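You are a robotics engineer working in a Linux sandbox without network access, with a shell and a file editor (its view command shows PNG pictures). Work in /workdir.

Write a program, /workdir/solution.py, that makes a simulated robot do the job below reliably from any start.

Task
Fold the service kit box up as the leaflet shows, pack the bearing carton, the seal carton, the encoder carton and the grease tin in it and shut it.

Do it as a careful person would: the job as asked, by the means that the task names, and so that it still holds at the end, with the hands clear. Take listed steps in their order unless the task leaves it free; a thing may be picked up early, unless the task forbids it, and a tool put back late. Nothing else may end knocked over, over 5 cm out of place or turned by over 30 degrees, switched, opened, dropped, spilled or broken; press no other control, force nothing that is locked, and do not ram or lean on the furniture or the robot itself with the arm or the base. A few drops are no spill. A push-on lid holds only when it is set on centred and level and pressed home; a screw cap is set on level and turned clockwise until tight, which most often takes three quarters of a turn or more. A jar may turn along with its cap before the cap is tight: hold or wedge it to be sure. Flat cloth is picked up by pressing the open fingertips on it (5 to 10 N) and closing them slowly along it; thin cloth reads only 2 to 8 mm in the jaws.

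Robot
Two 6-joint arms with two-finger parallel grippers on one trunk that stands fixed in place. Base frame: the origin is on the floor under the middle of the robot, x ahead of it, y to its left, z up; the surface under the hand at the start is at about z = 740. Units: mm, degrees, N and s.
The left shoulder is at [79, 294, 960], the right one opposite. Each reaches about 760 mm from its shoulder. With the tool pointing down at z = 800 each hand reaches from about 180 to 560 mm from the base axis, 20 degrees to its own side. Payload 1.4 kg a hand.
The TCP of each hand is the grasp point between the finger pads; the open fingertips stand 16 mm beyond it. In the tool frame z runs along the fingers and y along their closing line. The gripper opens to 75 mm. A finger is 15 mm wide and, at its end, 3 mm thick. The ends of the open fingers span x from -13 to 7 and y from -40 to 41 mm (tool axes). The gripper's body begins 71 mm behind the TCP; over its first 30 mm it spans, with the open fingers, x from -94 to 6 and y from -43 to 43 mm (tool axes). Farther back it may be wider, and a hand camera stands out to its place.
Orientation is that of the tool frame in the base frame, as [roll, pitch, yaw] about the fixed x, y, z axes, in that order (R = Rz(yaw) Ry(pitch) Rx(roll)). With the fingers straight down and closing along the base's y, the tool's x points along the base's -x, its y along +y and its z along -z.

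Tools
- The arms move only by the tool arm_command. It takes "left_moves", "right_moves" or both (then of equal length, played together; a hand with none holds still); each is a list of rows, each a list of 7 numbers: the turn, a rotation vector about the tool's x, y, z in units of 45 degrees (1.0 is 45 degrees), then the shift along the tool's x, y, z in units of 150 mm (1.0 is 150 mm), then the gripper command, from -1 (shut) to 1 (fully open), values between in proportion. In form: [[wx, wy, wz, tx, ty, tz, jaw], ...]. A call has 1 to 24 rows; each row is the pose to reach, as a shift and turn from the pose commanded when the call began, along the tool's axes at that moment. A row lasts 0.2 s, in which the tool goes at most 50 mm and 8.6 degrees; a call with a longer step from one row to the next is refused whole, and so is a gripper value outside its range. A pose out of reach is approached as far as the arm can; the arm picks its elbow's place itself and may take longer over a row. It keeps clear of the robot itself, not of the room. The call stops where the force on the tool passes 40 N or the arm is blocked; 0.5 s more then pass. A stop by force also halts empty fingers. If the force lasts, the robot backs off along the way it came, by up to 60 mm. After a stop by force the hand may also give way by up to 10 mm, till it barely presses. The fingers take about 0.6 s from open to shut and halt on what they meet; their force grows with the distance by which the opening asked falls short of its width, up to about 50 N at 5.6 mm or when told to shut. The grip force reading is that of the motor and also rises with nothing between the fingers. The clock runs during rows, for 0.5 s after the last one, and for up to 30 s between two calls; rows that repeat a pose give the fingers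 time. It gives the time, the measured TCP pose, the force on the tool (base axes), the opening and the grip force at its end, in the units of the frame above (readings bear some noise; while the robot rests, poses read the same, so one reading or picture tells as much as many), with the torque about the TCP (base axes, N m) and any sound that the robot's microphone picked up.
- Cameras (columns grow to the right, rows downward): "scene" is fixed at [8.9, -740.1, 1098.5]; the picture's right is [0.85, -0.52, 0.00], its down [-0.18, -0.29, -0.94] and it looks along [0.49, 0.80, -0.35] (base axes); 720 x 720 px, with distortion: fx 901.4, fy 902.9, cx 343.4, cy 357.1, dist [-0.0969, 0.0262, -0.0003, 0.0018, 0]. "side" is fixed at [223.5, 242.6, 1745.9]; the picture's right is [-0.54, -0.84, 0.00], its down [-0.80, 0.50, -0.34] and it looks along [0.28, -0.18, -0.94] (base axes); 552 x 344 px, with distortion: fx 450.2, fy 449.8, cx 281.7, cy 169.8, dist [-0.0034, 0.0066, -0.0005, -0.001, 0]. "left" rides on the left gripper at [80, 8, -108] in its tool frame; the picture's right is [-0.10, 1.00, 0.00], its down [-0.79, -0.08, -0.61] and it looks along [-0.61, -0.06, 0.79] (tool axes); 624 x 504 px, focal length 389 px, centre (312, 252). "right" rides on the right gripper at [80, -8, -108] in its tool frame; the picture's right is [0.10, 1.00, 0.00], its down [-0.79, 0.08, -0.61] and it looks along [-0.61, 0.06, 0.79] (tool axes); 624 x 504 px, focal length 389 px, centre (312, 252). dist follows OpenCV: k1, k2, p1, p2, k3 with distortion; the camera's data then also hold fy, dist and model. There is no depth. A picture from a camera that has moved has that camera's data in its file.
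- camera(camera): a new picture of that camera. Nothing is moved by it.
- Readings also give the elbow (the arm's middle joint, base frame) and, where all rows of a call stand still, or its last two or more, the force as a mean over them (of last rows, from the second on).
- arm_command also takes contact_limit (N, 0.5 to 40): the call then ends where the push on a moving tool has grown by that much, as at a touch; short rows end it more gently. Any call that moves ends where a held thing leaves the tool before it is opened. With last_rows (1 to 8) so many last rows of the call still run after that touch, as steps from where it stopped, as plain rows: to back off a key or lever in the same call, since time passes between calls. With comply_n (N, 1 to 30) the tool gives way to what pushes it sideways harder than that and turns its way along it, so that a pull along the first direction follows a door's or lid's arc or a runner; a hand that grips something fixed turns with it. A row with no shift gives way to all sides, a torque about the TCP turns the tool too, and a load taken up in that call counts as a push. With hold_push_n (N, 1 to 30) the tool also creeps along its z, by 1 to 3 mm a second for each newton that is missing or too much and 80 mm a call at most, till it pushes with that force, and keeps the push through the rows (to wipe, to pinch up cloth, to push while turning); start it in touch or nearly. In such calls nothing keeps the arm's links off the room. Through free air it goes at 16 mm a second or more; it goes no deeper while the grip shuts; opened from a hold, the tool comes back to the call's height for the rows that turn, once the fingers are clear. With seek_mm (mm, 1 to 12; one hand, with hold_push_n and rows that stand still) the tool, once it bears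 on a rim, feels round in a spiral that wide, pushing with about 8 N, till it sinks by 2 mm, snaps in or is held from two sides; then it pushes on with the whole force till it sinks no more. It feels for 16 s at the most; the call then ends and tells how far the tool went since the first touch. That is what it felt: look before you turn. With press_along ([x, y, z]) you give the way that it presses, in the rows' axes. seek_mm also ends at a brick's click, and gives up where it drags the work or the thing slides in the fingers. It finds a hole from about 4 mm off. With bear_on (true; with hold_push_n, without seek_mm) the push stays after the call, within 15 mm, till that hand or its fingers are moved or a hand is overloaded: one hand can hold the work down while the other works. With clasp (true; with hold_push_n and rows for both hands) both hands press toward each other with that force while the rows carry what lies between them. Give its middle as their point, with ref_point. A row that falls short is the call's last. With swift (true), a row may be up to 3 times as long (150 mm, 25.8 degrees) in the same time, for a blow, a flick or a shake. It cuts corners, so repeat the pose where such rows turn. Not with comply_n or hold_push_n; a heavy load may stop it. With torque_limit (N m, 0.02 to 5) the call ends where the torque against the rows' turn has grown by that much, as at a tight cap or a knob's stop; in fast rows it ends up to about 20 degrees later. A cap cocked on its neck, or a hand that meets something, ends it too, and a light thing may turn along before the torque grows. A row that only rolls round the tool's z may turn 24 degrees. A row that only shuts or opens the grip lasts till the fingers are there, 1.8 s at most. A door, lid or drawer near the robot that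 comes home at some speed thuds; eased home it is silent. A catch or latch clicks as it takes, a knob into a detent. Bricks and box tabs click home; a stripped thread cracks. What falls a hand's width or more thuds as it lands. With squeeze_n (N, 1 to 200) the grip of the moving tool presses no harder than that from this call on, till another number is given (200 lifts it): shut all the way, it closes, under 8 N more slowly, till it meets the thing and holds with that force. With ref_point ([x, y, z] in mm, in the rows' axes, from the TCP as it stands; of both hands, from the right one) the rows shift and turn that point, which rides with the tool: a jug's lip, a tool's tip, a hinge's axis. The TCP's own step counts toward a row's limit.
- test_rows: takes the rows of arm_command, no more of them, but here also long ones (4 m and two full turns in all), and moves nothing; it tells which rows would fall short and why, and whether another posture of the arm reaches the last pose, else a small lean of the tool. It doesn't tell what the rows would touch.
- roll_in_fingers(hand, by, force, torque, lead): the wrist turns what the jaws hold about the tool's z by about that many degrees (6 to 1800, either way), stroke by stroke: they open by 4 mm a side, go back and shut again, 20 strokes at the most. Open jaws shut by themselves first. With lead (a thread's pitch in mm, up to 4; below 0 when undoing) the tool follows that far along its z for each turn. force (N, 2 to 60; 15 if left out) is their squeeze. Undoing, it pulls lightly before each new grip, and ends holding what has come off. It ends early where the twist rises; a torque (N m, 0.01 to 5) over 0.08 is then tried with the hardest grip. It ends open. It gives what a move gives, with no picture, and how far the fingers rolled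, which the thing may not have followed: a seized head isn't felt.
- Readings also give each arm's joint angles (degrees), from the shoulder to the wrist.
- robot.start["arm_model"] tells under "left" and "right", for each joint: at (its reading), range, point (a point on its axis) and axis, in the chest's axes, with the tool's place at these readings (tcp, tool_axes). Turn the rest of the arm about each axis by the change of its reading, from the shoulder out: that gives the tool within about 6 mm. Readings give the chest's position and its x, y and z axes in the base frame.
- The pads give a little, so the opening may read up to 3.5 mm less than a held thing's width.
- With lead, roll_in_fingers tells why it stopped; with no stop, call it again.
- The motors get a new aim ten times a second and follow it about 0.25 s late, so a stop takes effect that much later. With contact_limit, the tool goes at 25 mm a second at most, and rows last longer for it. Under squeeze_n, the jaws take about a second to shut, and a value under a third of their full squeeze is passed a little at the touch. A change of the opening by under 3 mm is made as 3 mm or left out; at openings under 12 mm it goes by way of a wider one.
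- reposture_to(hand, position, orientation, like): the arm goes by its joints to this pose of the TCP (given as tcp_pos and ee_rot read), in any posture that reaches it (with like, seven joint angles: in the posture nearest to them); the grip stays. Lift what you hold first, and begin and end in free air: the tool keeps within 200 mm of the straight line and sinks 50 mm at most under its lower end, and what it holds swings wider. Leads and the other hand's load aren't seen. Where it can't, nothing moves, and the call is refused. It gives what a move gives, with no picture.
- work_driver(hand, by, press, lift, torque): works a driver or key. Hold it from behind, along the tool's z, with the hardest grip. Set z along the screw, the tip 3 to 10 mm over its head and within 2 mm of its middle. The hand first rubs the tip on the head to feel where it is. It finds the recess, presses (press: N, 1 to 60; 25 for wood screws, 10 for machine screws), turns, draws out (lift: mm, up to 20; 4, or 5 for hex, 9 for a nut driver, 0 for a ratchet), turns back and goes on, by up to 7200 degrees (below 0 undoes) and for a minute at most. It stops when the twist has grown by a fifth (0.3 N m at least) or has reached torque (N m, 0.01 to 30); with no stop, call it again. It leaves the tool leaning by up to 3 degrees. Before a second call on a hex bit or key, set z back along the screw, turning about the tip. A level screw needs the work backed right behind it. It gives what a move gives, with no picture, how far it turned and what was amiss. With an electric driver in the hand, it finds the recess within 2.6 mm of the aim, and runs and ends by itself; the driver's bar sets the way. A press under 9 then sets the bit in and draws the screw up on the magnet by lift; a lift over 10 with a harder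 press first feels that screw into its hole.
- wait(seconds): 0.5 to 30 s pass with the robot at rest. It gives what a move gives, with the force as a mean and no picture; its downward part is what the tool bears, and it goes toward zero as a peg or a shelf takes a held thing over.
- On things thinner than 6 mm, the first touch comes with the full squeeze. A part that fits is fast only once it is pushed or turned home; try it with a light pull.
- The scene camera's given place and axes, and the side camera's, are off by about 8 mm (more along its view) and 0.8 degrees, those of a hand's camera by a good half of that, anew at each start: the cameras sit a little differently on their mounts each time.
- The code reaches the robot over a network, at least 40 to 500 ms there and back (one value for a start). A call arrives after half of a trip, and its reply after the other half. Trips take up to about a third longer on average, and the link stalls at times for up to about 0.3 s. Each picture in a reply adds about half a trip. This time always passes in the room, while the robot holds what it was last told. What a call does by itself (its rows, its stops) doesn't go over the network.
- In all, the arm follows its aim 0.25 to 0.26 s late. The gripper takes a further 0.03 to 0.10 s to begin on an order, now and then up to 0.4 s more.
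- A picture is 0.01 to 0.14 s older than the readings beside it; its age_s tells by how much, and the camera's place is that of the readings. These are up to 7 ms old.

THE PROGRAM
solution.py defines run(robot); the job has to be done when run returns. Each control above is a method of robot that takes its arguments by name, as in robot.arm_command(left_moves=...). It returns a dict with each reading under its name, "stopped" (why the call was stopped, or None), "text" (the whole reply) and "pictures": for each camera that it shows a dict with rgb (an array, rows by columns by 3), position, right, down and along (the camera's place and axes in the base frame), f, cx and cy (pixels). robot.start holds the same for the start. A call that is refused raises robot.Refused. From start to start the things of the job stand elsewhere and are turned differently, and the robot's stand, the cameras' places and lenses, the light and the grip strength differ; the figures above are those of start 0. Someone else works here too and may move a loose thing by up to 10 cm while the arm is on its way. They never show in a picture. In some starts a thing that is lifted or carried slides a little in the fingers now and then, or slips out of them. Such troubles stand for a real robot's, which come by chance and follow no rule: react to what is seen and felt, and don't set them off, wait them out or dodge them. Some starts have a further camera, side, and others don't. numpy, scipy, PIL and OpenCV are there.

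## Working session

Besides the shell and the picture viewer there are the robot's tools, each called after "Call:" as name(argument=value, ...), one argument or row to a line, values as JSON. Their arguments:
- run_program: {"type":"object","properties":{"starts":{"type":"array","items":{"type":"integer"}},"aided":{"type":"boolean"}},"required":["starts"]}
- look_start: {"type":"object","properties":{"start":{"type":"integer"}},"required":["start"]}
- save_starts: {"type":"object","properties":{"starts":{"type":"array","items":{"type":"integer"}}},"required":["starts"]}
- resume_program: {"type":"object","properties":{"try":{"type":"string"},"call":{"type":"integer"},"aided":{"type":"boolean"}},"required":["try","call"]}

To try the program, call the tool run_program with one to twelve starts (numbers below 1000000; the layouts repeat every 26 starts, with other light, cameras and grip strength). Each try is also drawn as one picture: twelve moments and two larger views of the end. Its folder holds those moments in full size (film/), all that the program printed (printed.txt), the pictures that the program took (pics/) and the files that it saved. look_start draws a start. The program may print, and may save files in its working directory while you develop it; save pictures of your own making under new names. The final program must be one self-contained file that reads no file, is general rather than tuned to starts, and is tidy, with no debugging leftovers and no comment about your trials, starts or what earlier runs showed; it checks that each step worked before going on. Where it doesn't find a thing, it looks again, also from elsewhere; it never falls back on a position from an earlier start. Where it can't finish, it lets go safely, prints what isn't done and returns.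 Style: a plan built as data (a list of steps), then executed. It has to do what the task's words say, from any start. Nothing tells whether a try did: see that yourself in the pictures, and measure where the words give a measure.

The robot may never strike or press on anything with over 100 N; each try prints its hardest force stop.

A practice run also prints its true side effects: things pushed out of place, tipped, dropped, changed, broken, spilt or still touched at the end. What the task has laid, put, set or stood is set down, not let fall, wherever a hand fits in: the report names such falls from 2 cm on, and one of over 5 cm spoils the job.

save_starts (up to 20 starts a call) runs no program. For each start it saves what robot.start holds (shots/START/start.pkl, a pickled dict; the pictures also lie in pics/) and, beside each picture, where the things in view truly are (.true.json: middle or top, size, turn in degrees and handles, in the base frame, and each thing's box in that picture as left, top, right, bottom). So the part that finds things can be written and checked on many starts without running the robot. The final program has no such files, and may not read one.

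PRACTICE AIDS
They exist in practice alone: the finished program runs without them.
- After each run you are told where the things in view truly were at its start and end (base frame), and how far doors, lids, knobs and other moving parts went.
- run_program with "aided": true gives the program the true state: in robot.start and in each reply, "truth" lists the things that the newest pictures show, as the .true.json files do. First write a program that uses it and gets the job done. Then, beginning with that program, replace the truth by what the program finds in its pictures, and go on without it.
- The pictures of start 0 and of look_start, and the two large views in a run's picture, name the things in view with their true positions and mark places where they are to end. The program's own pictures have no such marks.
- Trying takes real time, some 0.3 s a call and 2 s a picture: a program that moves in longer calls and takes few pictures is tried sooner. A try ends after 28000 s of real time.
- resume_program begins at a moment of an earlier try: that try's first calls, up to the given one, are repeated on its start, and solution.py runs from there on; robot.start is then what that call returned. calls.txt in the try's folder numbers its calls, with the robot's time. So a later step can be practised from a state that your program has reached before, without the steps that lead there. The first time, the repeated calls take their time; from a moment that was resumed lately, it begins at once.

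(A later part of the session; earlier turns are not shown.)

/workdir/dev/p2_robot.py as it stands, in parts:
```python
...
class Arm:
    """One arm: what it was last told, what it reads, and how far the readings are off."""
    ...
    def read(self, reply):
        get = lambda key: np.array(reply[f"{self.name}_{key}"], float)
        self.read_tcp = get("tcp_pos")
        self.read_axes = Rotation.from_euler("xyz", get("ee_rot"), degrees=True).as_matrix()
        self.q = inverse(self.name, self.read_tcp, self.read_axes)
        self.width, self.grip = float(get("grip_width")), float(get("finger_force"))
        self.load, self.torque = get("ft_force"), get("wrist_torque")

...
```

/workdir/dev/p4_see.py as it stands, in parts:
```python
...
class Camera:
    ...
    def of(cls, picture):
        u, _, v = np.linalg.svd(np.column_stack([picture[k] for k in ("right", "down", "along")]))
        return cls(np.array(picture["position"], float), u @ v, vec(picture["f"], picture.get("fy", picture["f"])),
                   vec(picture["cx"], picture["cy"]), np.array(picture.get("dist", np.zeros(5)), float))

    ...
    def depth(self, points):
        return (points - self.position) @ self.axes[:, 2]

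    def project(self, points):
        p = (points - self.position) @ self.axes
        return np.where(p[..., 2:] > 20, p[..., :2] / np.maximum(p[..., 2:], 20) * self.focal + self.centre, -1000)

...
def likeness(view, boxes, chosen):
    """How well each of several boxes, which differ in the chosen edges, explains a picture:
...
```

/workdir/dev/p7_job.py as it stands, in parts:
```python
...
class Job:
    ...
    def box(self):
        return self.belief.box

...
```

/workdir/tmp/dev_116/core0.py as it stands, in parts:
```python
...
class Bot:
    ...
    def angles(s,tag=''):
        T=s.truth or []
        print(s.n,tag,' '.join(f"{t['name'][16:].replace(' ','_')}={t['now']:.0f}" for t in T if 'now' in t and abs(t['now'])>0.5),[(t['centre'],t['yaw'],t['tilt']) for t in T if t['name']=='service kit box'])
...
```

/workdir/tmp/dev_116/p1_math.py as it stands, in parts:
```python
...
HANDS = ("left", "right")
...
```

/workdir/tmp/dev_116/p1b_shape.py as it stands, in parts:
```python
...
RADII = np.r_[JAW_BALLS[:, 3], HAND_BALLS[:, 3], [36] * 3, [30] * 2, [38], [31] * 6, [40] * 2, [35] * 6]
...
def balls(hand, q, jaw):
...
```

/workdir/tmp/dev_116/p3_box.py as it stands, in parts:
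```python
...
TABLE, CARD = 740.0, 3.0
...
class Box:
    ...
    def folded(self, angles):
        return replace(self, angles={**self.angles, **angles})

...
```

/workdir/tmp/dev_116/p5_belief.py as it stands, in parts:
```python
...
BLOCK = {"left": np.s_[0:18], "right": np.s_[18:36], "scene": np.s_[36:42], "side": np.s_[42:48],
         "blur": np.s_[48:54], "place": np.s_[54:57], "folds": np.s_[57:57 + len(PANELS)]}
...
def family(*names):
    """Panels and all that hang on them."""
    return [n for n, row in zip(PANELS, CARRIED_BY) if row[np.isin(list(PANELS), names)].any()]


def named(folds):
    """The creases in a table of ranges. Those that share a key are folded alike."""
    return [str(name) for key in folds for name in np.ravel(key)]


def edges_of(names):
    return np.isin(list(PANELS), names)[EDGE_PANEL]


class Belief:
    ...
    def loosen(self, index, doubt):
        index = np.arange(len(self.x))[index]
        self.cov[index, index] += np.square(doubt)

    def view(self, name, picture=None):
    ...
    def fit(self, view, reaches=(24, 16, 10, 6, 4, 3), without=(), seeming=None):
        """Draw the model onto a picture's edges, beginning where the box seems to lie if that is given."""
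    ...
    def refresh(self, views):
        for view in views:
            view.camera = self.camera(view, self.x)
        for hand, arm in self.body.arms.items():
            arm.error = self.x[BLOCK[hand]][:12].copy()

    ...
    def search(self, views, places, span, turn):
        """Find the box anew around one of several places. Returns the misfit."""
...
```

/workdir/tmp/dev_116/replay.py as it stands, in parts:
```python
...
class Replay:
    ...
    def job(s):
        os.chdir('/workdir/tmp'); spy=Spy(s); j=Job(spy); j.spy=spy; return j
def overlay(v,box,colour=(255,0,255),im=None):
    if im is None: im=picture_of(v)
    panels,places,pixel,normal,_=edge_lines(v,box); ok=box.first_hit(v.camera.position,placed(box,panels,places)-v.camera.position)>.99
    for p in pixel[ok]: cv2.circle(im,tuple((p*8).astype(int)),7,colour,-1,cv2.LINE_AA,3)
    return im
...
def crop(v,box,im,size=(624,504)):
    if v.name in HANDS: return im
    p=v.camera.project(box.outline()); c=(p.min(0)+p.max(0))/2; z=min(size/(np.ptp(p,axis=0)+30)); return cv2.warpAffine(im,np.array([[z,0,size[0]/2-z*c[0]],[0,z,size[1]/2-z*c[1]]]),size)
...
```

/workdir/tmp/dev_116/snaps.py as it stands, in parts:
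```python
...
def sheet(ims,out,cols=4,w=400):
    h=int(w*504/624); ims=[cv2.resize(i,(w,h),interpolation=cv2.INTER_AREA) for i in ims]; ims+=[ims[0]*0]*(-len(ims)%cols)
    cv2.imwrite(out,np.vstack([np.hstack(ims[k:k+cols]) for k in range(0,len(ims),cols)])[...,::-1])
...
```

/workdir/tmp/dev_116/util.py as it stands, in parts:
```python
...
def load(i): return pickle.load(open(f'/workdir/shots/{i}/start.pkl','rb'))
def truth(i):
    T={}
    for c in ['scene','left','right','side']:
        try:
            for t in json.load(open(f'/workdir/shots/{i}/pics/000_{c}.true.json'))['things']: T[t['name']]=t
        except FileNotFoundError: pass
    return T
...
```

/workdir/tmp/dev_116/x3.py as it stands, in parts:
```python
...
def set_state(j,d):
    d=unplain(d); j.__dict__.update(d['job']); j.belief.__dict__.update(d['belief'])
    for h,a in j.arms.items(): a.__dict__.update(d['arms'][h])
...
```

```bash
cd /workdir/dev; cat p4_see.py; cat dry.py; cat br.sh s.sh t.sh; ls ../runs | tail -20
```

```text
# ------------------------------------------------------------------ vision

@dataclass
class Camera:
    position: np.ndarray
    axes: np.ndarray  # columns: right, down, along
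    focal: np.ndarray
    centre: np.ndarray
    distortion: np.ndarray

    @classmethod
    def of(cls, picture):
        u, _, v = np.linalg.svd(np.column_stack([picture[k] for k in ("right", "down", "along")]))
        return cls(np.array(picture["position"], float), u @ v, vec(picture["f"], picture.get("fy", picture["f"])),
                   vec(picture["cx"], picture["cy"]), np.array(picture.get("dist", np.zeros(5)), float))

    def moved(self, change):
        """Shifted and turned along its own axes."""
        return replace(self, position=self.position + self.axes @ change[:3], axes=self.axes @ turned_by(change[3:]))

    def depth(self, points):
        return (points - self.position) @ self.axes[:, 2]

    def project(self, points):
        p = (points - self.position) @ self.axes
        return np.where(p[..., 2:] > 20, p[..., :2] / np.maximum(p[..., 2:], 20) * self.focal + self.centre, -1000)

    def rays(self, pixels):
        return np.concatenate([(pixels - self.centre) / self.focal, np.ones_like(pixels[..., :1])], -1) @ self.axes.T

    def shadow(self, points):
        """Where points stand in front of the table top."""
        drop = np.maximum(self.position[2] - points[:, 2:], 20)
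        return (self.position + (points - self.position) * (self.position[2] - TABLE) / drop)[:, :2]


TINTS = {"card": (0.43, 0.12), "table": (-0.35, 0.04), "grey": (0.04, 0.02), "bearing carton": (-0.85, -0.2),
         "seal carton": (0.9, -0.8), "encoder carton": (-0.15, 0.95), "grease tin": (0.95, 0.65)}


def tints(rgb):
    """Red against blue, and green against both: neither depends on the brightness."""
    r, g, b = np.log(rgb + 8).transpose(2, 0, 1)
    return np.dstack([r - b, 2 * g - r - b])


def colour_cast(tint):
    """The camera's cast, and the share of the given tints that bears it out."""
    casts = np.arange(-0.33, 0.33, 0.01)[:, None]
    card, table, grey = (np.abs(tint[:, 0] - TINTS[kind][0] - casts) < 0.04 for kind in ("card", "table", "grey"))
    k = (card.mean(1) ** 0.25 + table.mean(1) ** 0.25 + 0.5 * grey.mean(1) ** 0.25).argmax()
    offsets = np.vstack([tint[card[k]] - TINTS["card"], tint[table[k]] - TINTS["table"], np.zeros(2)])
    return np.median(offsets, 0), min(card[k].mean(), table[k].mean())


class View:
    """A picture freed of distortion. Its warmth is 1 on card, -1 on the table and 0 on grey."""

    def __init__(self, name, picture, casts):
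        self.name, self.given = name, Camera.of(picture)
        rgb, c = np.ascontiguousarray(picture["rgb"]), self.given
        if c.distortion.any():
            rgb = cv2.undistort(rgb, np.array([[c.focal[0], 0, c.centre[0]], [0, c.focal[1], c.centre[1]], [0, 0, 1]]), c.distortion)
        rgb = cv2.GaussianBlur(rgb.astype(np.float32), (0, 0), 0.7)
        tint = tints(rgb)
        self.size, self.camera = vec(rgb.shape[1], rgb.shape[0]), c
        middle = c.project(corners(range(340, 600, 4), range(-420, 421, 4), [TABLE]))
        probes = tint[::3, ::3].reshape(-1, 2) if name in HANDS else tint[tuple(middle[self.shows(middle)].T[::-1].astype(int))]
        casts[name] = max(casts.get(name, (0, -1)), colour_cast(probes), key=lambda cast: cast[1])
        tint = tint - casts[name][0]
        nearest = np.argmin([np.square(tint - t).sum(2) for t in TINTS.values()], 0)
        self.kinds = {kind: nearest == k for k, kind in enumerate(TINTS)}
        self.light = np.log(rgb.mean(2) + 8)
        self.bright = self.light > np.median(np.r_[self.light[self.kinds["table"]], 4.5]) + 0.35
        self.warmth = (tint[..., 0] - TINTS["grey"][0]) / (TINTS["card"][0] - TINTS["grey"][0])

    def evidence(self, kind):
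        """1 where a kind of thing is seen, -1 where it is seen not to be, and 0 where it may be hidden."""
        return self.kinds[kind] * 1.0 - self.kinds["table"]

    def sample(self, image, pixels):
        flat, image = pixels.reshape(1, -1, 2).astype(np.float32), image.astype(np.float32)
        parts = [cv2.remap(image, flat[:, k:k + 30000], None, cv2.INTER_LINEAR)[0] for k in range(0, flat.shape[1], 30000)]
        return np.concatenate([np.zeros(0, np.float32)] + parts).reshape(pixels.shape[:-1])

    def shows(self, pixels, margin=3):
        return ((pixels > margin) & (pixels < self.size - 1 - margin)).all(-1)

    def from_above(self, image, xs, ys):
        """An image laid on the table top."""
        return self.sample(image, self.camera.project(np.stack(np.meshgrid(xs, ys, TABLE, indexing="ij"), -1)[:, :, 0]))


def locate(sights, solids, centre, yaws, span, cell):
    """The place and yaw at which a shape covers the most evidence, and the share of it that the best sight bears out.
    A sight is a view and its evidence. A solid is a weight and the corners of a convex part, given from the shape's foot."""
    shadows = [[[view.camera.shadow(corners @ rot(EZ, yaw).T + vec(*centre, TABLE)) - centre for _, corners in solids]
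                for yaw in yaws] for view, _ in sights]
    totals, shares, slack = 0, 0, int(span / cell)
    for (view, evidence), outlines in zip(sights, shadows):
        half = int(min(max(np.abs(o).max() for parts in outlines for o in parts), 500) / cell) + 1
        steps = cell * np.arange(-half - slack, half + slack + 1)
        ground, scores = view.from_above(evidence, centre[0] + steps, centre[1] + steps), []
        for parts in outlines:
            shape = np.zeros((2 * half + 1,) * 2, np.float32)
            for (weight, _), outline in zip(solids, parts):
                corners = (8 * (outline[:, ::-1] / cell + half)).round().astype(np.int32)
                cv2.fillConvexPoly(shape, cv2.convexHull(corners), weight, shift=3)
            scores.append(cv2.matchTemplate(ground, shape, cv2.TM_CCORR) / np.abs(shape).sum())
        totals, shares = totals + np.array(scores), np.maximum(shares, scores)
    off = np.hypot(*np.mgrid[-slack:slack + 1, -slack:slack + 1]) * cell
    k, i, j = np.unravel_index((totals - 2e-5 * off).argmax(), totals.shape)
    return centre + cell * (vec(i, j) - slack), yaws[k], shares[k, i, j]


def placed(box, panels, places):
    frames = box.frames()
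    r, t = (np.array([frames[n][k] for n in PANELS]) for k in (0, 1))
    return apply(r[panels], places) + t[panels]


def edge_lines(view, box, chosen=np.s_[:]):
    """Points on the corners of the panels' edges that lie in a picture: panel, place on the blank,
    pixel, the normal there that points away from the panel, and how many pixels a millimetre of the edge takes."""
    panels, along = np.tile(EDGE_PANEL[chosen], 2), np.tile(EDGE_ALONG[chosen], (2, 1))
    lift = np.repeat([EZ, -EZ], len(panels) // 2, axis=0) * CARD / 2
    places = np.tile(EDGE_PLACE[chosen], (2, 1)) + lift
    pixel, ahead, inner = (view.camera.project(placed(box, panels, p))
                           for p in (places, places + along, places - 0.3 * lift - 0.5 * np.cross(along, EZ)))
    scale = np.maximum(np.linalg.norm(ahead - pixel, axis=1), 1e-6)
    normal = (ahead - pixel)[:, ::-1] * (1, -1) / scale[:, None]
    normal *= np.sign(((pixel - inner) * normal).sum(1))[:, None]
    keep = view.shows(pixel)
    return panels[keep], places[keep], pixel[keep], normal[keep], scale[keep]


def outline(view, box, chosen=np.s_[:]):
    """Those of the edge points beyond which no more of the box is seen."""
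    panels, places, pixel, normal, _ = edge_lines(view, box, chosen)
    beyond = view.camera.rays(pixel + vec(1.2, 3, 5)[:, None, None] * normal)
    keep = np.isinf(box.first_hit(view.camera.position, beyond)).all(0)
    return panels[keep], places[keep], pixel[keep], normal[keep]


def match_outline(view, box, reach, chosen):
    """Pair points of the model's outline with the nearest step from card to table colour."""
    panels, places, pixel, normal = outline(view, box, chosen)
    steps = np.arange(-reach - 3, reach + 3.1, 0.5)
    lines = pixel[:, None] + steps[:, None] * normal[:, None]
    warmth = view.sample(view.warmth, lines)
    inside, outside = warmth[:, :-12], warmth[:, 12:]
    drop = (warmth[:, 4:-8] - warmth[:, 8:-4]) * (inside > 0.4) * (outside < -0.5) * view.shows(lines[:, 6:-6])
    best = (drop * (1 - 0.5 * np.abs(steps[6:-6]) / reach)).argmax(1)
    rows = np.arange(len(best))
    keep = drop[rows, best] > 0.45
    near = np.clip(best[:, None] + np.arange(-3, 4), 0, drop.shape[1] - 1)
    weight = np.maximum(drop[rows[:, None], near], 1e-6) ** 2
    found = pixel + normal * ((steps[6:-6][near] * weight).sum(1) / weight.sum(1))[:, None]
    return panels[keep], places[keep], found[keep], normal[keep]


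def agreement(view, box):
    """How many points of the model's outline have card inside and table outside, and how many have the same on both sides."""
    _, _, pixel, normal = outline(view, box)
    inside, outside = (view.sample(view.evidence("card"), pixel + d * normal) for d in (-3.5, 3.5))
    return int((inside - outside > 1.5).sum()), int((inside * outside > 0.5).sum())


def likeness(view, boxes, chosen):
    """How well each of several boxes, which differ in the chosen edges, explains a picture:
    its outline is to hold card and no table, and where it shows an edge the picture is to have one."""
    camera, lines = view.camera, [edge_lines(view, box, chosen) for box in boxes]
    pixels = np.concatenate([pixel for _, _, pixel, _, _ in lines])
    if len(pixels) < 20:
        return np.zeros(len(boxes))
    low, high, card = pixels.min(0) - 3, pixels.max(0) + 3, view.evidence("card")
    grid = low + (high - low) * (np.arange(3000)[:, None] * (0.7548777, 0.5698403) % 1)
    rays, worth, scores = camera.rays(grid), view.sample(card, grid) * np.prod(high - low) / len(grid) / 60, []
    for box, (panels, places, pixel, normal, scale) in zip(boxes, lines):
        across = pixel[:, None] + np.arange(-4, 4.1)[:, None] * normal[:, None]
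        patch = across + np.linspace(-2.5, 2.5, 6)[:, None, None, None] * (normal[:, ::-1] * (1, -1) * scale[:, None])[:, None]
        light, warmth = (view.sample(image, patch).mean(0) for image in (view.light, view.warmth))
        contrast = (np.abs(light[:, 4:8] - light[:, 1:5]) + 0.15 * np.abs(warmth[:, 4:8] - warmth[:, 1:5])).max(1)
        shown = box.first_hit(camera.position, placed(box, panels, places) - camera.position) > 0.99
        shown &= np.abs(view.sample(card, across[:, ::8])).min(1) > 0.5
        edges = np.clip(contrast / 0.07 - 1, -1, 1.5) * shown * np.minimum(scale, 3) / 3
        scores.append(edges.sum() + worth[np.isfinite(box.first_hit(camera.position, rays))].sum())
    return np.array(scores)


def fingertips(view, expected):
    """The tips of the open fingers, where they stand out against card or table."""
    found = []
    for x, y in expected.astype(int):
        window = np.s_[y - 36:y + 70, x - 40:x + 40]
        finger = (np.abs(view.warmth[window]) < 0.55).astype(np.uint8)
        finger = cv2.morphologyEx(finger, cv2.MORPH_OPEN, np.ones((5, 5)))
        labels = cv2.connectedComponents(finger)[1]
        finger = labels == np.bincount(labels[-1], weights=finger[-1]).argmax()
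        widths = finger.sum(1)
        top = (widths > 0).argmax()
        if 3 < top < 68 and 10 <= widths[top + 8] <= 21 and 22 <= widths[top + 24] <= 38:
            found.append(vec(x - 40 + np.nonzero(finger[top:top + 4])[1].mean(), y - 36 + top))
    return np.array(found) if len(found) == 2 else None
exec(open('/workdir/dev/replay.py').read())
ROOMS=pickle.load(open('/workdir/tmp/rooms.pkl','rb'))
class Still:
    Refused=ValueError
    def __init__(s,i): s.start=util.load(i)
def dry(i):
    job=Job(Still(i)); job.note=lambda *a:None; job.ck=lambda:None
    c,y=util.box_truth(i); job.belief.x[54:57]=c[0],c[1],np.degrees(y)
    job.edge,extra=ROOMS[i]; job.things.update({k:Block(*v) for k,v in extra.items()})
    T=util.truth(i)
    for n in SIZES:
        t=T[n]; job.things[n]=Block(vec(*t.get('centre',t.get('middle'))),rot(EZ,t['yaw']),SIZES[n]/2)
    return job
def setbox(job,b):
    job.belief.x[54:57]=(*b.centre,b.yaw)
    for n,a in b.angles.items(): job.belief.x[FOLD[n]]=a
#!/bin/bash
# brief: steps, troubles, helped, last look of each step
f=/workdir/runs/$1/trace.txt
python3 - $f ${2:-0} <<'PY'
import sys,re
L=[l.rstrip().replace('np.float64','') for l in open(sys.argv[1]) if l[0].isdigit() and int(l.split()[0])>=int(sys.argv[2])]
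last=None;looks=0
def short(l):
    m=re.search(r'box (\S+) (d\(\S+\))?(.*?)t=(\d+)',l)
    if not m: return ''
    return '@'+m[1]+' '+' '.join(x for x in m[3].split() if re.search(r'\([+-](\d\d|[5-9])\)',x) or x.split('=')[0] in names)+' t='+m[4]
names=[];out=''
for l in L:
    w=l.split()
    if w[1]=='look':
        if len(w)>3 and not w[3].startswith('['): names=w[3].split(','); out+=' '+'/'.join(re.search(r' '+re.escape(n)+r'=(\S+)',l)[1] if re.search(r' '+re.escape(n)+r'=(\S+)',l) else '0' for n in names)
        if 'LOST' in l: out+=' LOST@'+w[0]
        last=l
    elif w[1]=='==':
        names=[]
        if out: print(out,short(last) if last else '')
        out=w[0]+' '+re.sub(r"[\[\]' ]|<.*?>| at 0x\w+>",'',l[l.index('['):]).replace('left','L').replace('right','R'); out=w[0]+' '+l[l.index('==')+3:l.index('[')]+out[len(w[0]):]+' ->'
    elif w[1] in('TROUBLE','HELPED','LEFT','awkward') or (w[1]=='!' and 'click' not in l):
        out+=' {'+' '.join(w[:1]+w[1:])[:95]+'}'
print(out,short(last) if last else '')
PY
#!/bin/bash
C=260 bash /workdir/dev/t.sh $1 $2 $3 'xx' | sed -E 's/ (lfe|rfe|lbe|rbe|wt|iw|fw|ls|rs|s-|s\+|fe-|fe\+|be-|be\+|fr|to|in|llw|rlw)=[0-9]+(\([-+0-9]+\))?//g; s/array//g; s/[()]//g; s/\.([],])/\1/g; s/, +/,/g; s/\[ +/[/g' | grep -v 'slope [0-9][0-9] \|slope 1[02]\|CHECK'
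#!/bin/bash
# compact raw trace: t.sh run from to [drop-regex]
W=400 bash /workdir/dev/tr.sh $1 $2 $3 | sed -E "s/ (${4:-lbe|rbe|be[-+]|llw|rlw|lf|w[-+]|fl})=-?[0-9]+(\([-+0-9]+\))?//g; s/, /,/g; s/ +/ /g" | cut -c1-${C:-150}
113_start22
113_start4
113_start5
114_start17
115_start14
116_start1
116_start10
116_start11
116_start12
116_start13
116_start14
116_start15
116_start3
116_start6
116_start7
116_start8
116_start9
117_start13
118_start8
119_start8
```

```bash
cd /workdir/runs; for r in 092_start16 113_start* 116_start*; do [ -f $r/trace.txt ] || continue; python3 - $r <<'PY'
import sys,re
L=[l.rstrip() for l in open(sys.argv[1]+'/trace.txt')]
out=[];cur=None
for l in L:
    w=l.split()
    if len(w)<3: continue
    if w[1]=='==': cur=w[2]+' '+w[3] if w[2] in('peel','raise') else None
    if cur and w[1]=='look' and 'bac' in l[:40] or cur and w[1]=='look' and w[3].startswith('ba'):
        g=lambda n:(re.search(r' '+re.escape(n)+r'=(\S+)',l) or [0,'0'])[1]
        out.append('%s be %s/%s ba %s li %s'%(cur[:4],g('be-'),g('be+'),g('ba'),g('li')))
if out: print(sys.argv[1],' | '.join(out[:6]))
PY
done
```

```text
092_start16 peel be 95/88 ba 17 li 0 | rais be 95/89(-3) ba 33 li 0
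113_start0 peel be 88/89 ba 16 li 0 | rais be 89/89 ba 33 li 0
113_start17 peel be 88/87 ba 12(-3) li -1(+3) | rais be 89(-3)/87 ba 32(-7) li -0(+12) | rais be 89/87 ba 35 li 0
113_start22 peel be 88/86 ba 15 li 0 | rais be 89(-3)/86 ba 33(-5) li -0(+8)
113_start4 peel be 89/86(-11) ba 11 li 0 | peel be 89/88(-13) ba 16 li 0 | rais be 90/90(-15) ba 34 li -0
113_start5 peel be 87/86 ba 12 li 0 | peel be 87/86 ba 12 li 0 | peel be 87/86 ba 11 li 0 | peel be 87/86 ba 12 li 0 | peel be 87/86 ba 11 li 0 | peel be 87/86 ba 12 li 0
116_start1 peel be 84/87 ba 17 li 0 | rais be 86(-4)/87 ba 17 li 0 | rais be 90(-7)/87 ba 33 li -0(+4)
116_start11 peel be 93/88 ba 14 li 0 | rais be 93/90(-3) ba 33(-3) li -0(+3)
116_start14 peel be 88(-4)/87 ba 15 li 0 | rais be 89(-5)/87 ba 34(-6) li -0(+6)
116_start6 peel be 88/85 ba 17 li 0 | rais be 88/86 ba 11 li 0 | rais be 88/86 ba 11 li 0 | rais be 88/86 ba 11 li 0 | rais be 88/86 ba 11 li 0 | rais be 88/86 ba 11(-3) li 0
116_start7 peel be 88/76(+7) ba 1 li 13(-6) | rais be 92(-5)/89(-5) ba 3(+6) li 39(-9)
116_start8 peel be 85(-3)/87 ba 11 li 0 | peel be 85(-3)/87 ba 11 li 0 | rais be 90(-8)/88 ba 33 li 0(+3)
```

```bash
cd /workdir; cat tmp/t5.py; bash dev/br.sh 116_start15 | cut -c1-420 | head -8; cat dev/replay.py
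```

```text
exec(open('/workdir/dev/replay.py').read())
def show(run,ns,out,cols=3,w=520):
    R=Replay(run); ims=[]
    for n in ns:
        k=max(int(f.split('_')[-1][:-4]) for f in glob.glob(R.dir+'/look_*.pkl') if int(f.split('_')[-1][:-4])<n)
        d,cams,kw,T,n1=pickle.load(open(f'{R.dir}/look_{k}.pkl','rb')); j=R.job(); set_state(j,d); R.n=k
        vs=[j.belief.view(c) for c in dict.fromkeys(cams+('scene',)*bool(kw.get('folds')))]
        pre=[overlay(v,j.box,(0,0,255)) for v in vs]
        m=j.belief.follow(vs,kw.get('folds') or {},2)
        print(n,cams,kw,m,[agreement(v,j.box) for v in vs])
        ims+=[crop(v,j.box,overlay(v,j.box,im=p)) for v,p in zip(vs,pre)]
    sheet(ims,out,cols,w)
if __name__=='__main__':
    show(sys.argv[1],[int(a) for a in sys.argv[2:]],'/workdir/tmp/o.png')
16 pinch flap  (L,(-30,-1,0),40,1.7) -> 17 @498,45,-1  t=75
31 pinch flap  (L,(-30,-1,0),40,1.7) -> 26 @498,43,-1  t=95
45 pinch flap  (L,(-30,-1,0),40,1.7) -> 33 @498,38,-1  t=116
60 fold flap  (L,(-30,-1,15),0.4) -> 38 @492,3,-1  t=138
79 fold flap  (L,(-30,-1,15),0.4) -> 69 {96 awkward pinch side- 20.0 to [430. 120.] -45.0} @434,118,-45  t=217
110 pinch side-  (L,(55,-1,30),40,1.4) -> 13 @431,117,-45  t=240
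124 pinch side-  (L,(55,-1,30),40,1.4) -> 22 @430,118,-45  t=262
138 pinch side-  (L,(55,-1,30),40,1.4) -> 32 @430,116,-45  t=284
"""Offline replay of a try's pictures."""
import sys,glob,pickle,os,time,cv2,numpy as np
sys.path.insert(0,'/workdir/dev')
for f in ['p1_math','p1b_shape','p2_robot','p3_box','p4_see','p5_belief','p5b_find','p6_plan']+sorted(os.path.basename(p)[:-3] for p in glob.glob('/workdir/dev/p7*.py'))+['dbg','x3']: exec(compile(open(f'/workdir/dev/{f}.py').read(),f,'exec'))
import util
np.set_printoptions(precision=1,suppress=True,linewidth=190)
class Replay:
    Refused=ValueError
    def __init__(s,run):
        s.dir=glob.glob(f'/workdir/runs/{run}')[0]; s.log={e[0]:e for e in pickle.load(open(s.dir+'/log.pkl','rb'))}; s.n=min(s.log)-1
        files=sorted((f for f in glob.glob(s.dir+'/pics/*.png') if not os.path.basename(f).startswith('000_')),key=lambda f:int(os.path.basename(f).split('_')[0]))
        cams=[n for n,e in s.log.items() if e[1]=='camera']; s.files=dict(zip(cams[::-1],files[::-1]))
        i=int(s.dir.split('start')[1].split('_')[0]); s.start=util.load(i%26); s.start['truth']=list(util.truth(i%26).values())
        for c in list(s.start['pictures']):
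            if os.path.exists(f'{s.dir}/pics/000_{c}.png'): s.start['pictures'][c]=util.loadpic(f'{s.dir}/pics/000_{c}.png')
    def pic(s,n):
        c,p=next(iter(s.log[n][3].items())); assert c in s.files[n]; return c,dict(p,rgb=cv2.imread(s.files[n])[...,::-1].copy())
    def arm_command(s,**k): s.n+=1; return s.log[s.n][2]
    def camera(s,camera):
        n=s.n+1
        if n in s.log and s.log[n][1]=='camera' and camera in s.log[n][3]: s.n=n
        else:
            n=[m for m in s.files if camera in s.log[m][3] and abs(m-s.n)<=4 and all(s.log[j][1]=='camera' for j in range(min(m,s.n),max(m,s.n)+1))]
            if not n: raise Trouble('no such picture: '+camera)
            n=n[0]
        return dict(s.log[n][2],pictures=dict([s.pic(n)]))
    def job(s):
        os.chdir('/workdir/tmp'); spy=Spy(s); j=Job(spy); j.spy=spy; return j
def overlay(v,box,colour=(255,0,255),im=None):
    if im is None: im=picture_of(v)
    panels,places,pixel,normal,_=edge_lines(v,box); ok=box.first_hit(v.camera.position,placed(box,panels,places)-v.camera.position)>.99
    for p in pixel[ok]: cv2.circle(im,tuple((p*8).astype(int)),7,colour,-1,cv2.LINE_AA,3)
    return im
_init=View.__init__
def _keep(s,name,picture,casts): _init(s,name,picture,casts); s.raw=picture['rgb']
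View.__init__=_keep
def picture_of(v):
    c=v.given; im=np.ascontiguousarray(v.raw).copy()
    return cv2.undistort(im,np.array([[c.focal[0],0,c.centre[0]],[0,c.focal[1],c.centre[1]],[0,0,1]]),c.distortion) if c.distortion.any() else im
def crop(v,box,im,size=(624,504)):
    if v.name in HANDS: return im
    p=v.camera.project(box.outline()); c=(p.min(0)+p.max(0))/2; z=min(size/(np.ptp(p,axis=0)+30)); return cv2.warpAffine(im,np.array([[z,0,size[0]/2-z*c[0]],[0,z,size[1]/2-z*c[1]]]),size)
from snaps import sheet
```

```bash
cd /workdir; grep -n "TROUBLE\|wing-\|== " runs/116_start15/trace.txt | sed -n 1,200p | grep -n -B2 -A3 "TROUBLE" | cut -c1-170 | head -30; grep -A12 -m1 "TROUBLE pinch wing-" runs/116_start15/trace.txt | cut -c1-330
```

```text
25-239:508 == hoist front [('right', (-15, 1, 32), 2.4), ('left', [15, 20], 1.4)]
26-256:555 == roll inner [('right', (-40, 1, 8), 6.7), ('left', [-15, 20], 1.5)]
27:302:605 TROUBLE pinch wing+ the left hand does not get to its place
28-304:617 == pinch wing+ [('left', [(250, -1, -10), 52], 3.6)]
29-310:632 == pinch wing+ [('left', [(250, -1, -10), 52], 3.6)]
30-317:646 == fold wing+ [('left', (250, -1, 0), 0.7)]
31-329:666 == fold wing+ [('left', (250, -1, 0), 0.5)]
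32:341:684 TROUBLE pinch wing- it is out of reach
33-344:696 awkward fold wing- 20.0 to [455. -40.] 15.0
34-348:711 == fold wing- [('left', (228, 1, 30), 0.5)]
35:359:730 TROUBLE fold wing- the box does not look as it should
36:362:742 TROUBLE fold wing- it is out of reach
37:364:754 TROUBLE pinch wing- it is out of reach
38:366:766 TROUBLE pinch wing- it is out of reach
39:368:778 TROUBLE pinch wing- it is out of reach
40:370:790 TROUBLE pinch wing- it is out of reach
41-372:802 LEFT ['pinch wing-', 'fold wing-', 'pinch flap', 'fold flap', 'peel back', 'raise back', 'pack bearing carton', 'pack seal carton', 'pack encoder carton', 'pac
684 TROUBLE pinch wing- it is out of reach
696 look sslr w- [[-1, 1, 1], [0, 0, 0]] [(258, 1), (354, 1), (99, 0), (84, 0)] box 421,-54,17 d(-1,-2,0.0) s-=90 s+=90 fe-=90 fe+=90 be-=87 be+=86 fr=90 to=81 in=98 w-=0(+75) w+=93 fl=68  t=1390/2996/6.2
696 CHECKPOINT 696
696 awkward fold wing- 20.0 to [455. -40.] 15.0
696 slide right side- (0, -1, 15) 0.1
701 look r  [[1, -1, 0]] [(27, 15), (230, 0), (359, 6)] box 420,-53,17 d(-2,-1,0.2) s-=90 s+=90 fe-=90 fe+=90 be-=87 be+=86 fr=90 to=81 in=98 w-=0(+75) w+=93 fl=68  t=1421/3043/2.3
711 look rs  [[1, -1, 0]] [(39, 16), (282, 7)] box 453,-39,16 d(-2,-3,-0.3) s-=90 s+=90 fe-=90 fe+=90 be-=87 be+=86 fr=90 to=81 in=98 w-=0(+75) w+=93 fl=68  t=1435/3055/1.6
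711 == fold wing- [('left', (228, 1, 30), 0.5)]
713 look l  [[0, 1, 0]] [(184, 15)] box 454,-39,16 d(-1,-3,-0.2) s-=90 s+=90 fe-=90 fe+=90 be-=87 be+=86 fr=90 to=81 in=98 w-=0(+75) w+=93 fl=68  t=1440/3060/0.8
719    stand out (38,0) in (-37,-2) ph1 w75 S0 [0, 0, 5] 26mm 4° | [-1, -1, -1] lfe=90 ls=90 lbe=87 wt=81 fw=90 iw=98 lf=68 rbe=86 rlw=93 rs=90 rfe=90 @455,-36,16
720    at w47.9 out (35,-14) in (-15,-17) ph4 w50 S0 [2, 0, 1] 15mm 2° | [0, 1, -1] lfe=90 ls=90 lbe=87 wt=81 fw=90 iw=98 bw=-12 lf=68 rbe=86 rlw=93 rs=90 rfe=90 @394,-33,12
721    at w47.0 out (18,-8) in (-27,-21) ph16 w47 S0 [-5, -1, 3] 6mm 1° | [-1, 1, 0] lfe=90 ls=90 lbe=87 wt=81 fw=90 iw=98 lf=68 rbe=86 rlw=93 rs=90 rfe=90 @375,-34,12
722    at w43.2 out (10,5) in (-27,-19) ph32 w44 S0 [-8, 2, 6] 28mm 6° | [0, 0, 0] lfe=90 ls=90 lbe=87 wt=81 fw=90 iw=98 lf=68 rbe=86 rlw=64 rs=90 rfe=90 @377,-34,11
```

```bash
cd /workdir; cat > tmp/t8.py <<'EOF'
exec(open('/workdir/dev/replay.py').read())
run,n=sys.argv[1],int(sys.argv[2])
R=Replay(run)
k=max(int(f.split('_')[-1][:-4]) for f in glob.glob(R.dir+'/look_*.pkl') if int(f.split('_')[-1][:-4])<n)
d,cams,kw,T,n1=pickle.load(open(f'{R.dir}/look_{k}.pkl','rb')); j=R.job(); set_state(j,d); R.n=k
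vs=[j.belief.view(c) for c in dict.fromkeys(cams+('scene',)*bool(kw.get('folds')))]
folds=kw['folds']; b=j.belief
b.loosen(BLOCK["place"], (8,8,3))
for v in vs: b.fit(v,without=family(*named(folds)))
b.refresh(vs)
name=named(folds)[0]; A=np.arange(-5,111,10.)
print(folds,b.box.angles[name]); print(A)
for v in vs: print(v.name,likeness(v,[b.box.folded({name:a}) for a in A],edges_of(family(name))))
sheet([crop(v,j.box,overlay(v,j.box)) for v in vs],'/workdir/tmp/o.png',4,420)
EOF
python3 tmp/t8.py 116_start15 696
```

```text
{'wing-': (-5, 110)} -0.20128584197405575
[ -5.   5.  15.  25.  35.  45.  55.  65.  75.  85.  95. 105.]
scene [15.8 15.8 15.8 15.8 15.8 15.8 15.8 15.8 16.4 15.6 15.1 14.3]
side [3.6 3.6 3.5 3.5 3.5 3.5 3.6 3.4 3.4 3.3 3.4 3.4]
left [0. 0. 0. 0. 0. 0. 0. 0. 0. 0. 0. 0.]
right [0. 0. 0. 0. 0. 0. 0. 0. 0. 0. 0. 0.]
```

View /workdir/tmp/o.png

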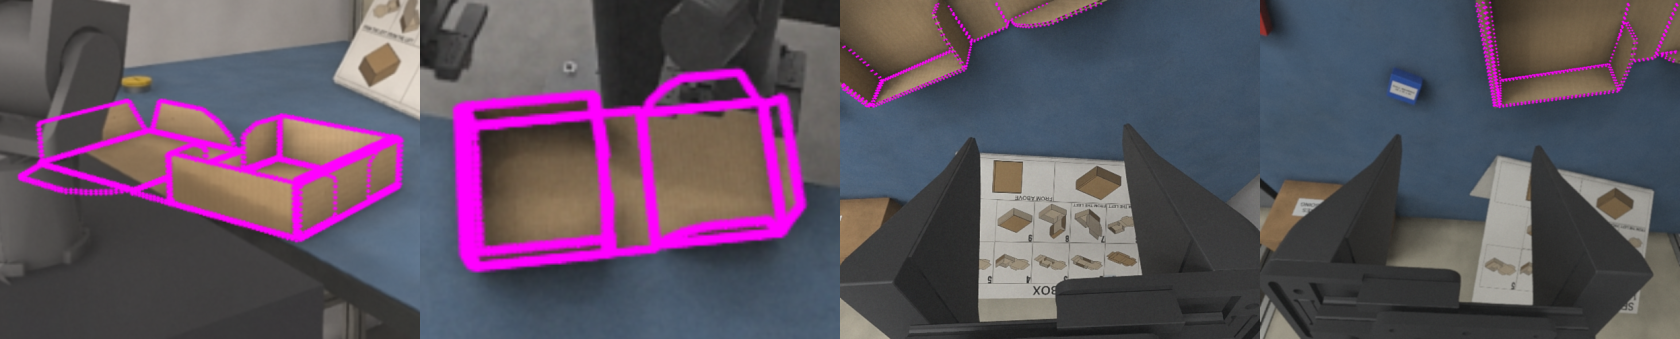

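```bash
cd /workdir; grep -h "leant" runs/11[3-9]*/trace.txt | grep '!' | cut -c1-160; grep -l "leant on" runs/*/trace.txt; cat dev/p1b_shape.py; cat > tmp/t9.py <<'EOF'
exec(open('/workdir/dev/replay.py').read())
log=pickle.load(open('/workdir/runs/116_start1/log.pkl','rb'))
for i,(n,name,r,_) in enumerate(log):
    if 'leant' in r['text']:
        print([l for l in r['text'].split('\n') if 'leant' in l])
        for m,name,r,_ in log[i-3:i+3]:
            if name!='arm_command': continue
            a=Arm('left',r); p=balls('left',a.q,a.width); g=p[:,2]-TABLE-RADII
            print(m,a.read_tcp,a.q,a.load,'lowest',np.argsort(g)[:4],np.sort(g)[:4], r['left_elbow'])
EOF
python3 tmp/t9.py; bash dev/br.sh 116_start1 | grep -i "raise\|peel" | cut -c1-330
```

```text
818    ! the left forearm leant on something, up to 14 N
runs/056_start17/trace.txt
runs/116_start1/trace.txt


# ------------------------------------------------------ the robot's shape
# The arm is a string of balls. Finger and hand balls are given as x, (y,) z, radius in the tool frame.

TIP_BALLS = np.array([(1, 13, 2), (3, 3, 3), (-12, 4, 3), (2, -8, 4), (-22, -6, 4)], float)
FINGER_BALLS = np.array([(1, -19, 5), (-1, -31, 7), (-4, -46, 10), (-36, -18, 5), (-52, -30, 6),
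                         (-70, -42, 7), (-87, -48, 8), (-22, -30, 7), (-30, -46, 10), (-55, -48, 9)], float)
HAND_BALLS = np.array([(x, y, -78, 14) for x in (-80, -56, -32, -8) for y in (-30, 0, 30)]
                      + [(-44, 0, z, 32) for z in (-112, -140, -168)]
                      + [(15, 0, -128, 10), (48, 0, -128, 10), (84, 0, -124, 22)], float)
JAW_BALLS = np.array([(x, s, z, r) for group in (TIP_BALLS, FINGER_BALLS) for x, z, r in group for s in (-1, 1)])
RADII = np.r_[JAW_BALLS[:, 3], HAND_BALLS[:, 3], [36] * 3, [30] * 2, [38], [31] * 6, [40] * 2, [35] * 6]
TIPS, FINGERS, HAND, UPPER = np.s_[:10], np.s_[10:30], np.s_[:51], np.s_[-8:]
BEYOND_TIPS, BEYOND_FINGERS, BELOW_ELBOW = np.s_[10:], np.s_[30:], np.s_[:54]
OUTERMOST = np.r_[2, 3, 14, 15, 22, 23, 30, 32, 33, 35, 36, 38, 39, 41:59]


def balls(hand, q, jaw):
    places, spins, tcp, axes = chain(hand, q)
    shoulder, elbow, knuckle, wrist = (places[..., k, :] for k in (1, 2, 3, 4))
    out = -spins[..., 4, :]
    crank = elbow + rot(EZ, q[..., 0]) @ rot(EY, q[..., 1] + q[..., 2] - 90) @ vec(60, 0, 60)
    tool = np.broadcast_to(np.vstack([JAW_BALLS, HAND_BALLS])[:, :3], q.shape[:-1] + (48, 3)).copy()
    tool[..., :30, 1] *= np.asarray(jaw)[..., None] / 2 + JAW_BALLS[:, 3]
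    arm = [wrist + d * out for d in (10, 42, 72)] + [wrist + 60 * out + s * (knuckle - wrist - 60 * out) for s in (0.35, 0.7)]
    arm += [knuckle + s * (crank - knuckle) for s in np.arange(7) / 7] + [crank]
    arm += [elbow + s * (shoulder - elbow) for s in np.arange(7) / 6]
    return np.concatenate([tool @ np.swapaxes(axes, -1, -2) + tcp[..., None, :], np.stack(arm, -2)], -2)


def ball_gaps(a, b, part_a=np.s_[:], part_b=np.s_[:]):
    """The narrowest gap between two strings of balls."""
    a, b = a[..., part_a, :].astype(np.float32), b[..., part_b, :].astype(np.float32)
    squares = (a * a).sum(-1)[..., None] + (b * b).sum(-1)[..., None, :] - 2 * a @ np.swapaxes(b, -1, -2)
    return (np.sqrt(np.maximum(squares, 0)) - (RADII[part_a, None] + RADII[part_b]).astype(np.float32)).min((-1, -2))


def trunk_gap(points):
    """The gap to the space that the robot keeps free round its stand."""
    front = np.where(np.arange(len(RADII)) < len(JAW_BALLS), 176, 160)[BELOW_ELBOW]
    ahead, above = points[..., BELOW_ELBOW, 0] - front, points[..., BELOW_ELBOW, 2] - 920
    return (np.hypot(np.maximum(ahead, 0), np.maximum(above, 0)) - RADII[BELOW_ELBOW]).min(-1)
['the left forearm leant on something, up to 14 N']
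815 [ 339.2  330.7 1009.6] [ 7.6 10.3 86.3 81.7  3.2  3.9] [-0.5  1.4  0.6] lowest [67 66  1  0] [185.  228.3 252.5 256.7] [127.1, 309.0, 1219.9]
816 [ 339.3  330.7 1009.7] [ 7.6 10.3 86.4 81.6  3.2  3.9] [-0.2 -0.4 -0.5] lowest [67 66  1  0] [185.  228.3 252.6 256.8] [126.2, 309.1, 1219.9]
817 [ 339.3  330.7 1009.7] [ 7.6 10.3 86.4 81.6  3.2  3.9] [-0.2  0.9  0. ] lowest [67 66  1  0] [185.  228.3 252.6 256.8] [126.2, 309.1, 1219.9]
818 [334.5 310.9 791.6] [29.8 59.2 96.8 72.9 60.5 55.1] [ 0.7 -1.4  0.1] lowest [50 41 38 35] [16.9 34.8 35.7 36.6] [274.0, 423.0, 1095.0]
819 [336.2 356.2 846.1] [35.8 53.5 90.4 87.4 56.  61.9] [ 1.   1.3 -1.5] lowest [50  1  3  5] [76.2 78.9 80.3 81.3] [248.0, 436.1, 1116.9]
820 [335.9 355.9 846.1] [35.8 53.5 90.4 87.5 56.  62. ] [ 2.3  0.7 -1.4] lowest [50  1  3  5] [75.8 79.  80.3 81.3] [248.0, 436.1, 1116.9]
772 peel back  (L,(-25,-1,15),55,0.2),(R,(40,1,0),0.2) -> 17/0 {795 awkward raise back 20.0 to [330. -40.] 0.0} @332,-43,-0 to=86(-6) in=93(+5) t=1568
809 raise back  (L,(0,-1,10),1.1),(R,(40,1,0),0.2) -> {818 ! the left forearm leant on something, up to 14 N} {818 ! stopped in row 12 (left hand): the arm was blocked (forearm on something outside); the co} {818 TROUBLE raise back the left arm was stopped on its way} 17/0 @332,-51,-0  t=1604
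830 raise back  (L,(0,-1,25),1.4),(R,(40,1,0),0.2) -> 33/-0(+4) @331,-53,-1 be-=90(-7) t=1647
```

```bash
cd /workdir; cat > tmp/t9.py <<'EOF'
exec(open('/workdir/dev/replay.py').read())
R=Replay('116_start1')
print(R.log[818][2]['text'][:700])
a=Arm('left',R.log[818][2]); p=balls('left',a.q,a.width); print(p[48:62].round())
print({k:(v.get('centre',v.get('middle')),v.get('size')) for k,v in util.truth(1).items() if 'service' not in k and k and 'now' not in v})
ims=[]
for n in sorted(R.files):
    if 818<n<832:
        c,pic=R.pic(n); cam=Camera.of(pic); im=pic['rgb'].copy()
        if c in('scene','side'):
            for q,r in zip(p,RADII):
                px=cam.project(q); cv2.circle(im,tuple(px.astype(int)),int(r*cam.focal[0]/max(cam.depth(q),50)),(255,0,0),1)
            ims.append(im)
sheet(ims,'/workdir/tmp/o.png',2,700)
EOF
python3 tmp/t9.py
```

```text
time: 1589.3
left_tcp_pos: [334.5, 310.9, 791.6]
left_ee_rot: [-108.9, 2.2, -174.0]
left_ft_force: [0.7, -1.4, 0.1]
left_wrist_torque: [0.0, 0.04, 0.01]
left_grip_width: 0.0
left_finger_force: 0.0
left_joint angles: [-29.8, 59.3, 0.0, 96.7, 73.0, 29.5, -55.2]
left_elbow: [274.0, 423.0, 1095.0]
right_tcp_pos: [371.0, -119.0, 782.4]
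right_ee_rot: [177.1, 1.4, -179.5]
right_ft_force: [0.2, 0.6, 0.1]
right_wrist_torque: [0.02, 0.0, 0.0]
right_grip_width: 8.8
right_finger_force: 37.7
right_joint angles: [26.2, 37.8, 0.0, 101.1, 38.6, 88.0, 25.7]
right_elbow: [223.1, -220.1, 1169.0]
left joints allow a turn about the tool's z of: [60.0, -180.0]
the left forearm leant on something, up to 14 N
chest
[[ 365.  475.  840.]
 [ 384.  485.  815.]
 [ 401.  495.  793.]
 [ 399.  494.  835.]
 [ 404.  497.  868.]
 [ 408.  499.  896.]
 [ 399.  494.  920.]
 [ 389.  489.  944.]
 [ 380.  483.  968.]
 [ 371.  478.  992.]
 [ 361.  473. 1017.]
 [ 352.  467. 1041.]
 [ 343.  462. 1065.]
 [ 274.  423. 1095.]]
{'bearing carton': ([413.0, -451.0, 748.0], [44.0, 44.0, 17.0]), 'seal carton': ([423.0, -371.0, 748.0], [50.0, 46.0, 16.0]), 'encoder carton': ([377.0, 376.0, 749.0], [62.0, 46.0, 19.0]), 'grease tin': ([490.0, 183.0, 749.0], [46.0, 46.0, 18.0])}
```

View /workdir/tmp/o.png

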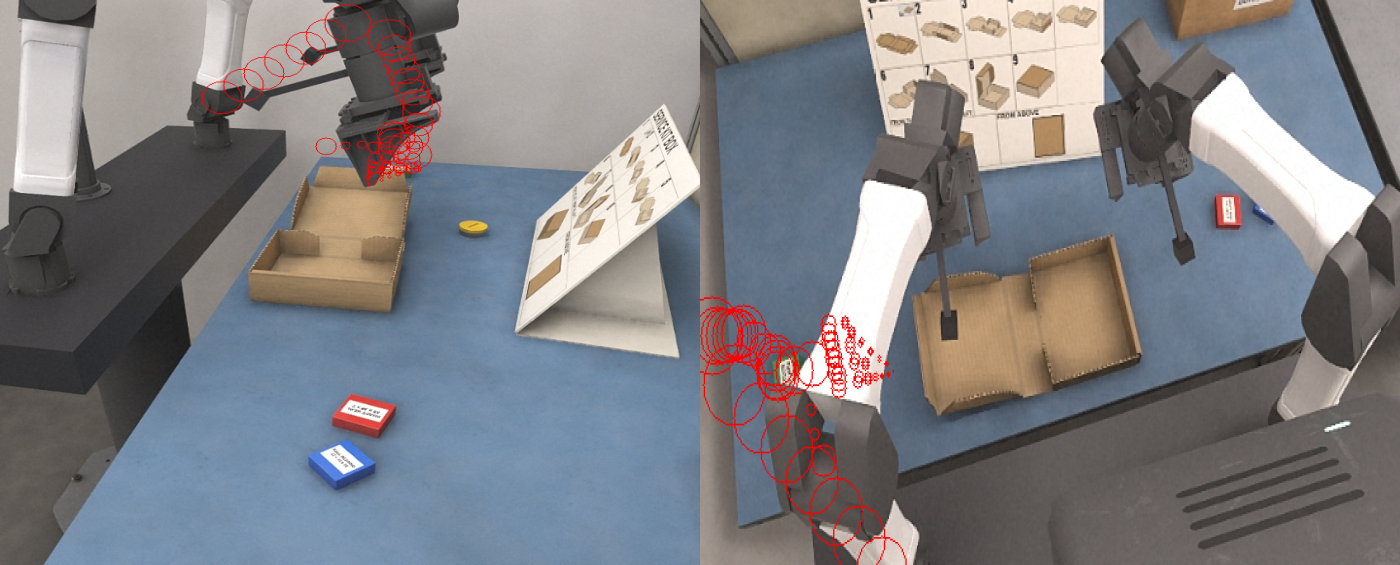

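```bash
cd /workdir; cat > tmp/t9.py <<'EOF'
exec(open('/workdir/dev/replay.py').read())
for f in sorted(glob.glob('/workdir/runs/11[3-9]*/log.pkl')+glob.glob('/workdir/runs/09*/log.pkl')):
    best=[]
    for n,name,r,_ in pickle.load(open(f,'rb')):
        if name!='arm_command': continue
        for h in HANDS:
            a=Arm(h,r)
            if abs(a.read_axes[2,2])>0.7: continue
            p=balls(h,a.q,a.width); g=p[:,2]-TABLE-RADII; o=(p[50]-p[48])/62
            best.append((round(g[50]),n,h[0],round(float(o[2]),2),p[50,:2].round().tolist()))
    if best and min(best)[0]<40: print(f.split('/')[-2],sorted(best)[:2])
EOF
python3 tmp/t9.py; grep -A3 '^818' runs/116_start1/calls.txt | cut -c1-200 | head -3
```

```text
092_start16 [(35, 623, 'l', -0.36, [459.0, 443.0]), (39, 641, 'l', -0.36, [461.0, 447.0])]
093_start16 [(36, 473, 'r', -0.58, [507.0, -397.0]), (43, 474, 'r', -0.56, [509.0, -398.0])]
116_start1 [(17, 818, 'l', -0.75, [401.0, 495.0]), (35, 838, 'l', -0.39, [361.0, 501.0])]
116_start11 [(27, 822, 'l', -0.38, [447.0, 492.0]), (28, 821, 'l', -0.37, [450.0, 490.0])]
116_start6 [(24, 742, 'r', -0.58, [374.0, -634.0]), (24, 746, 'r', -0.57, [375.0, -635.0])]
818 1589.3 s arm_command
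819 1591.3 s arm_command
820 1593.5 s arm_command
```

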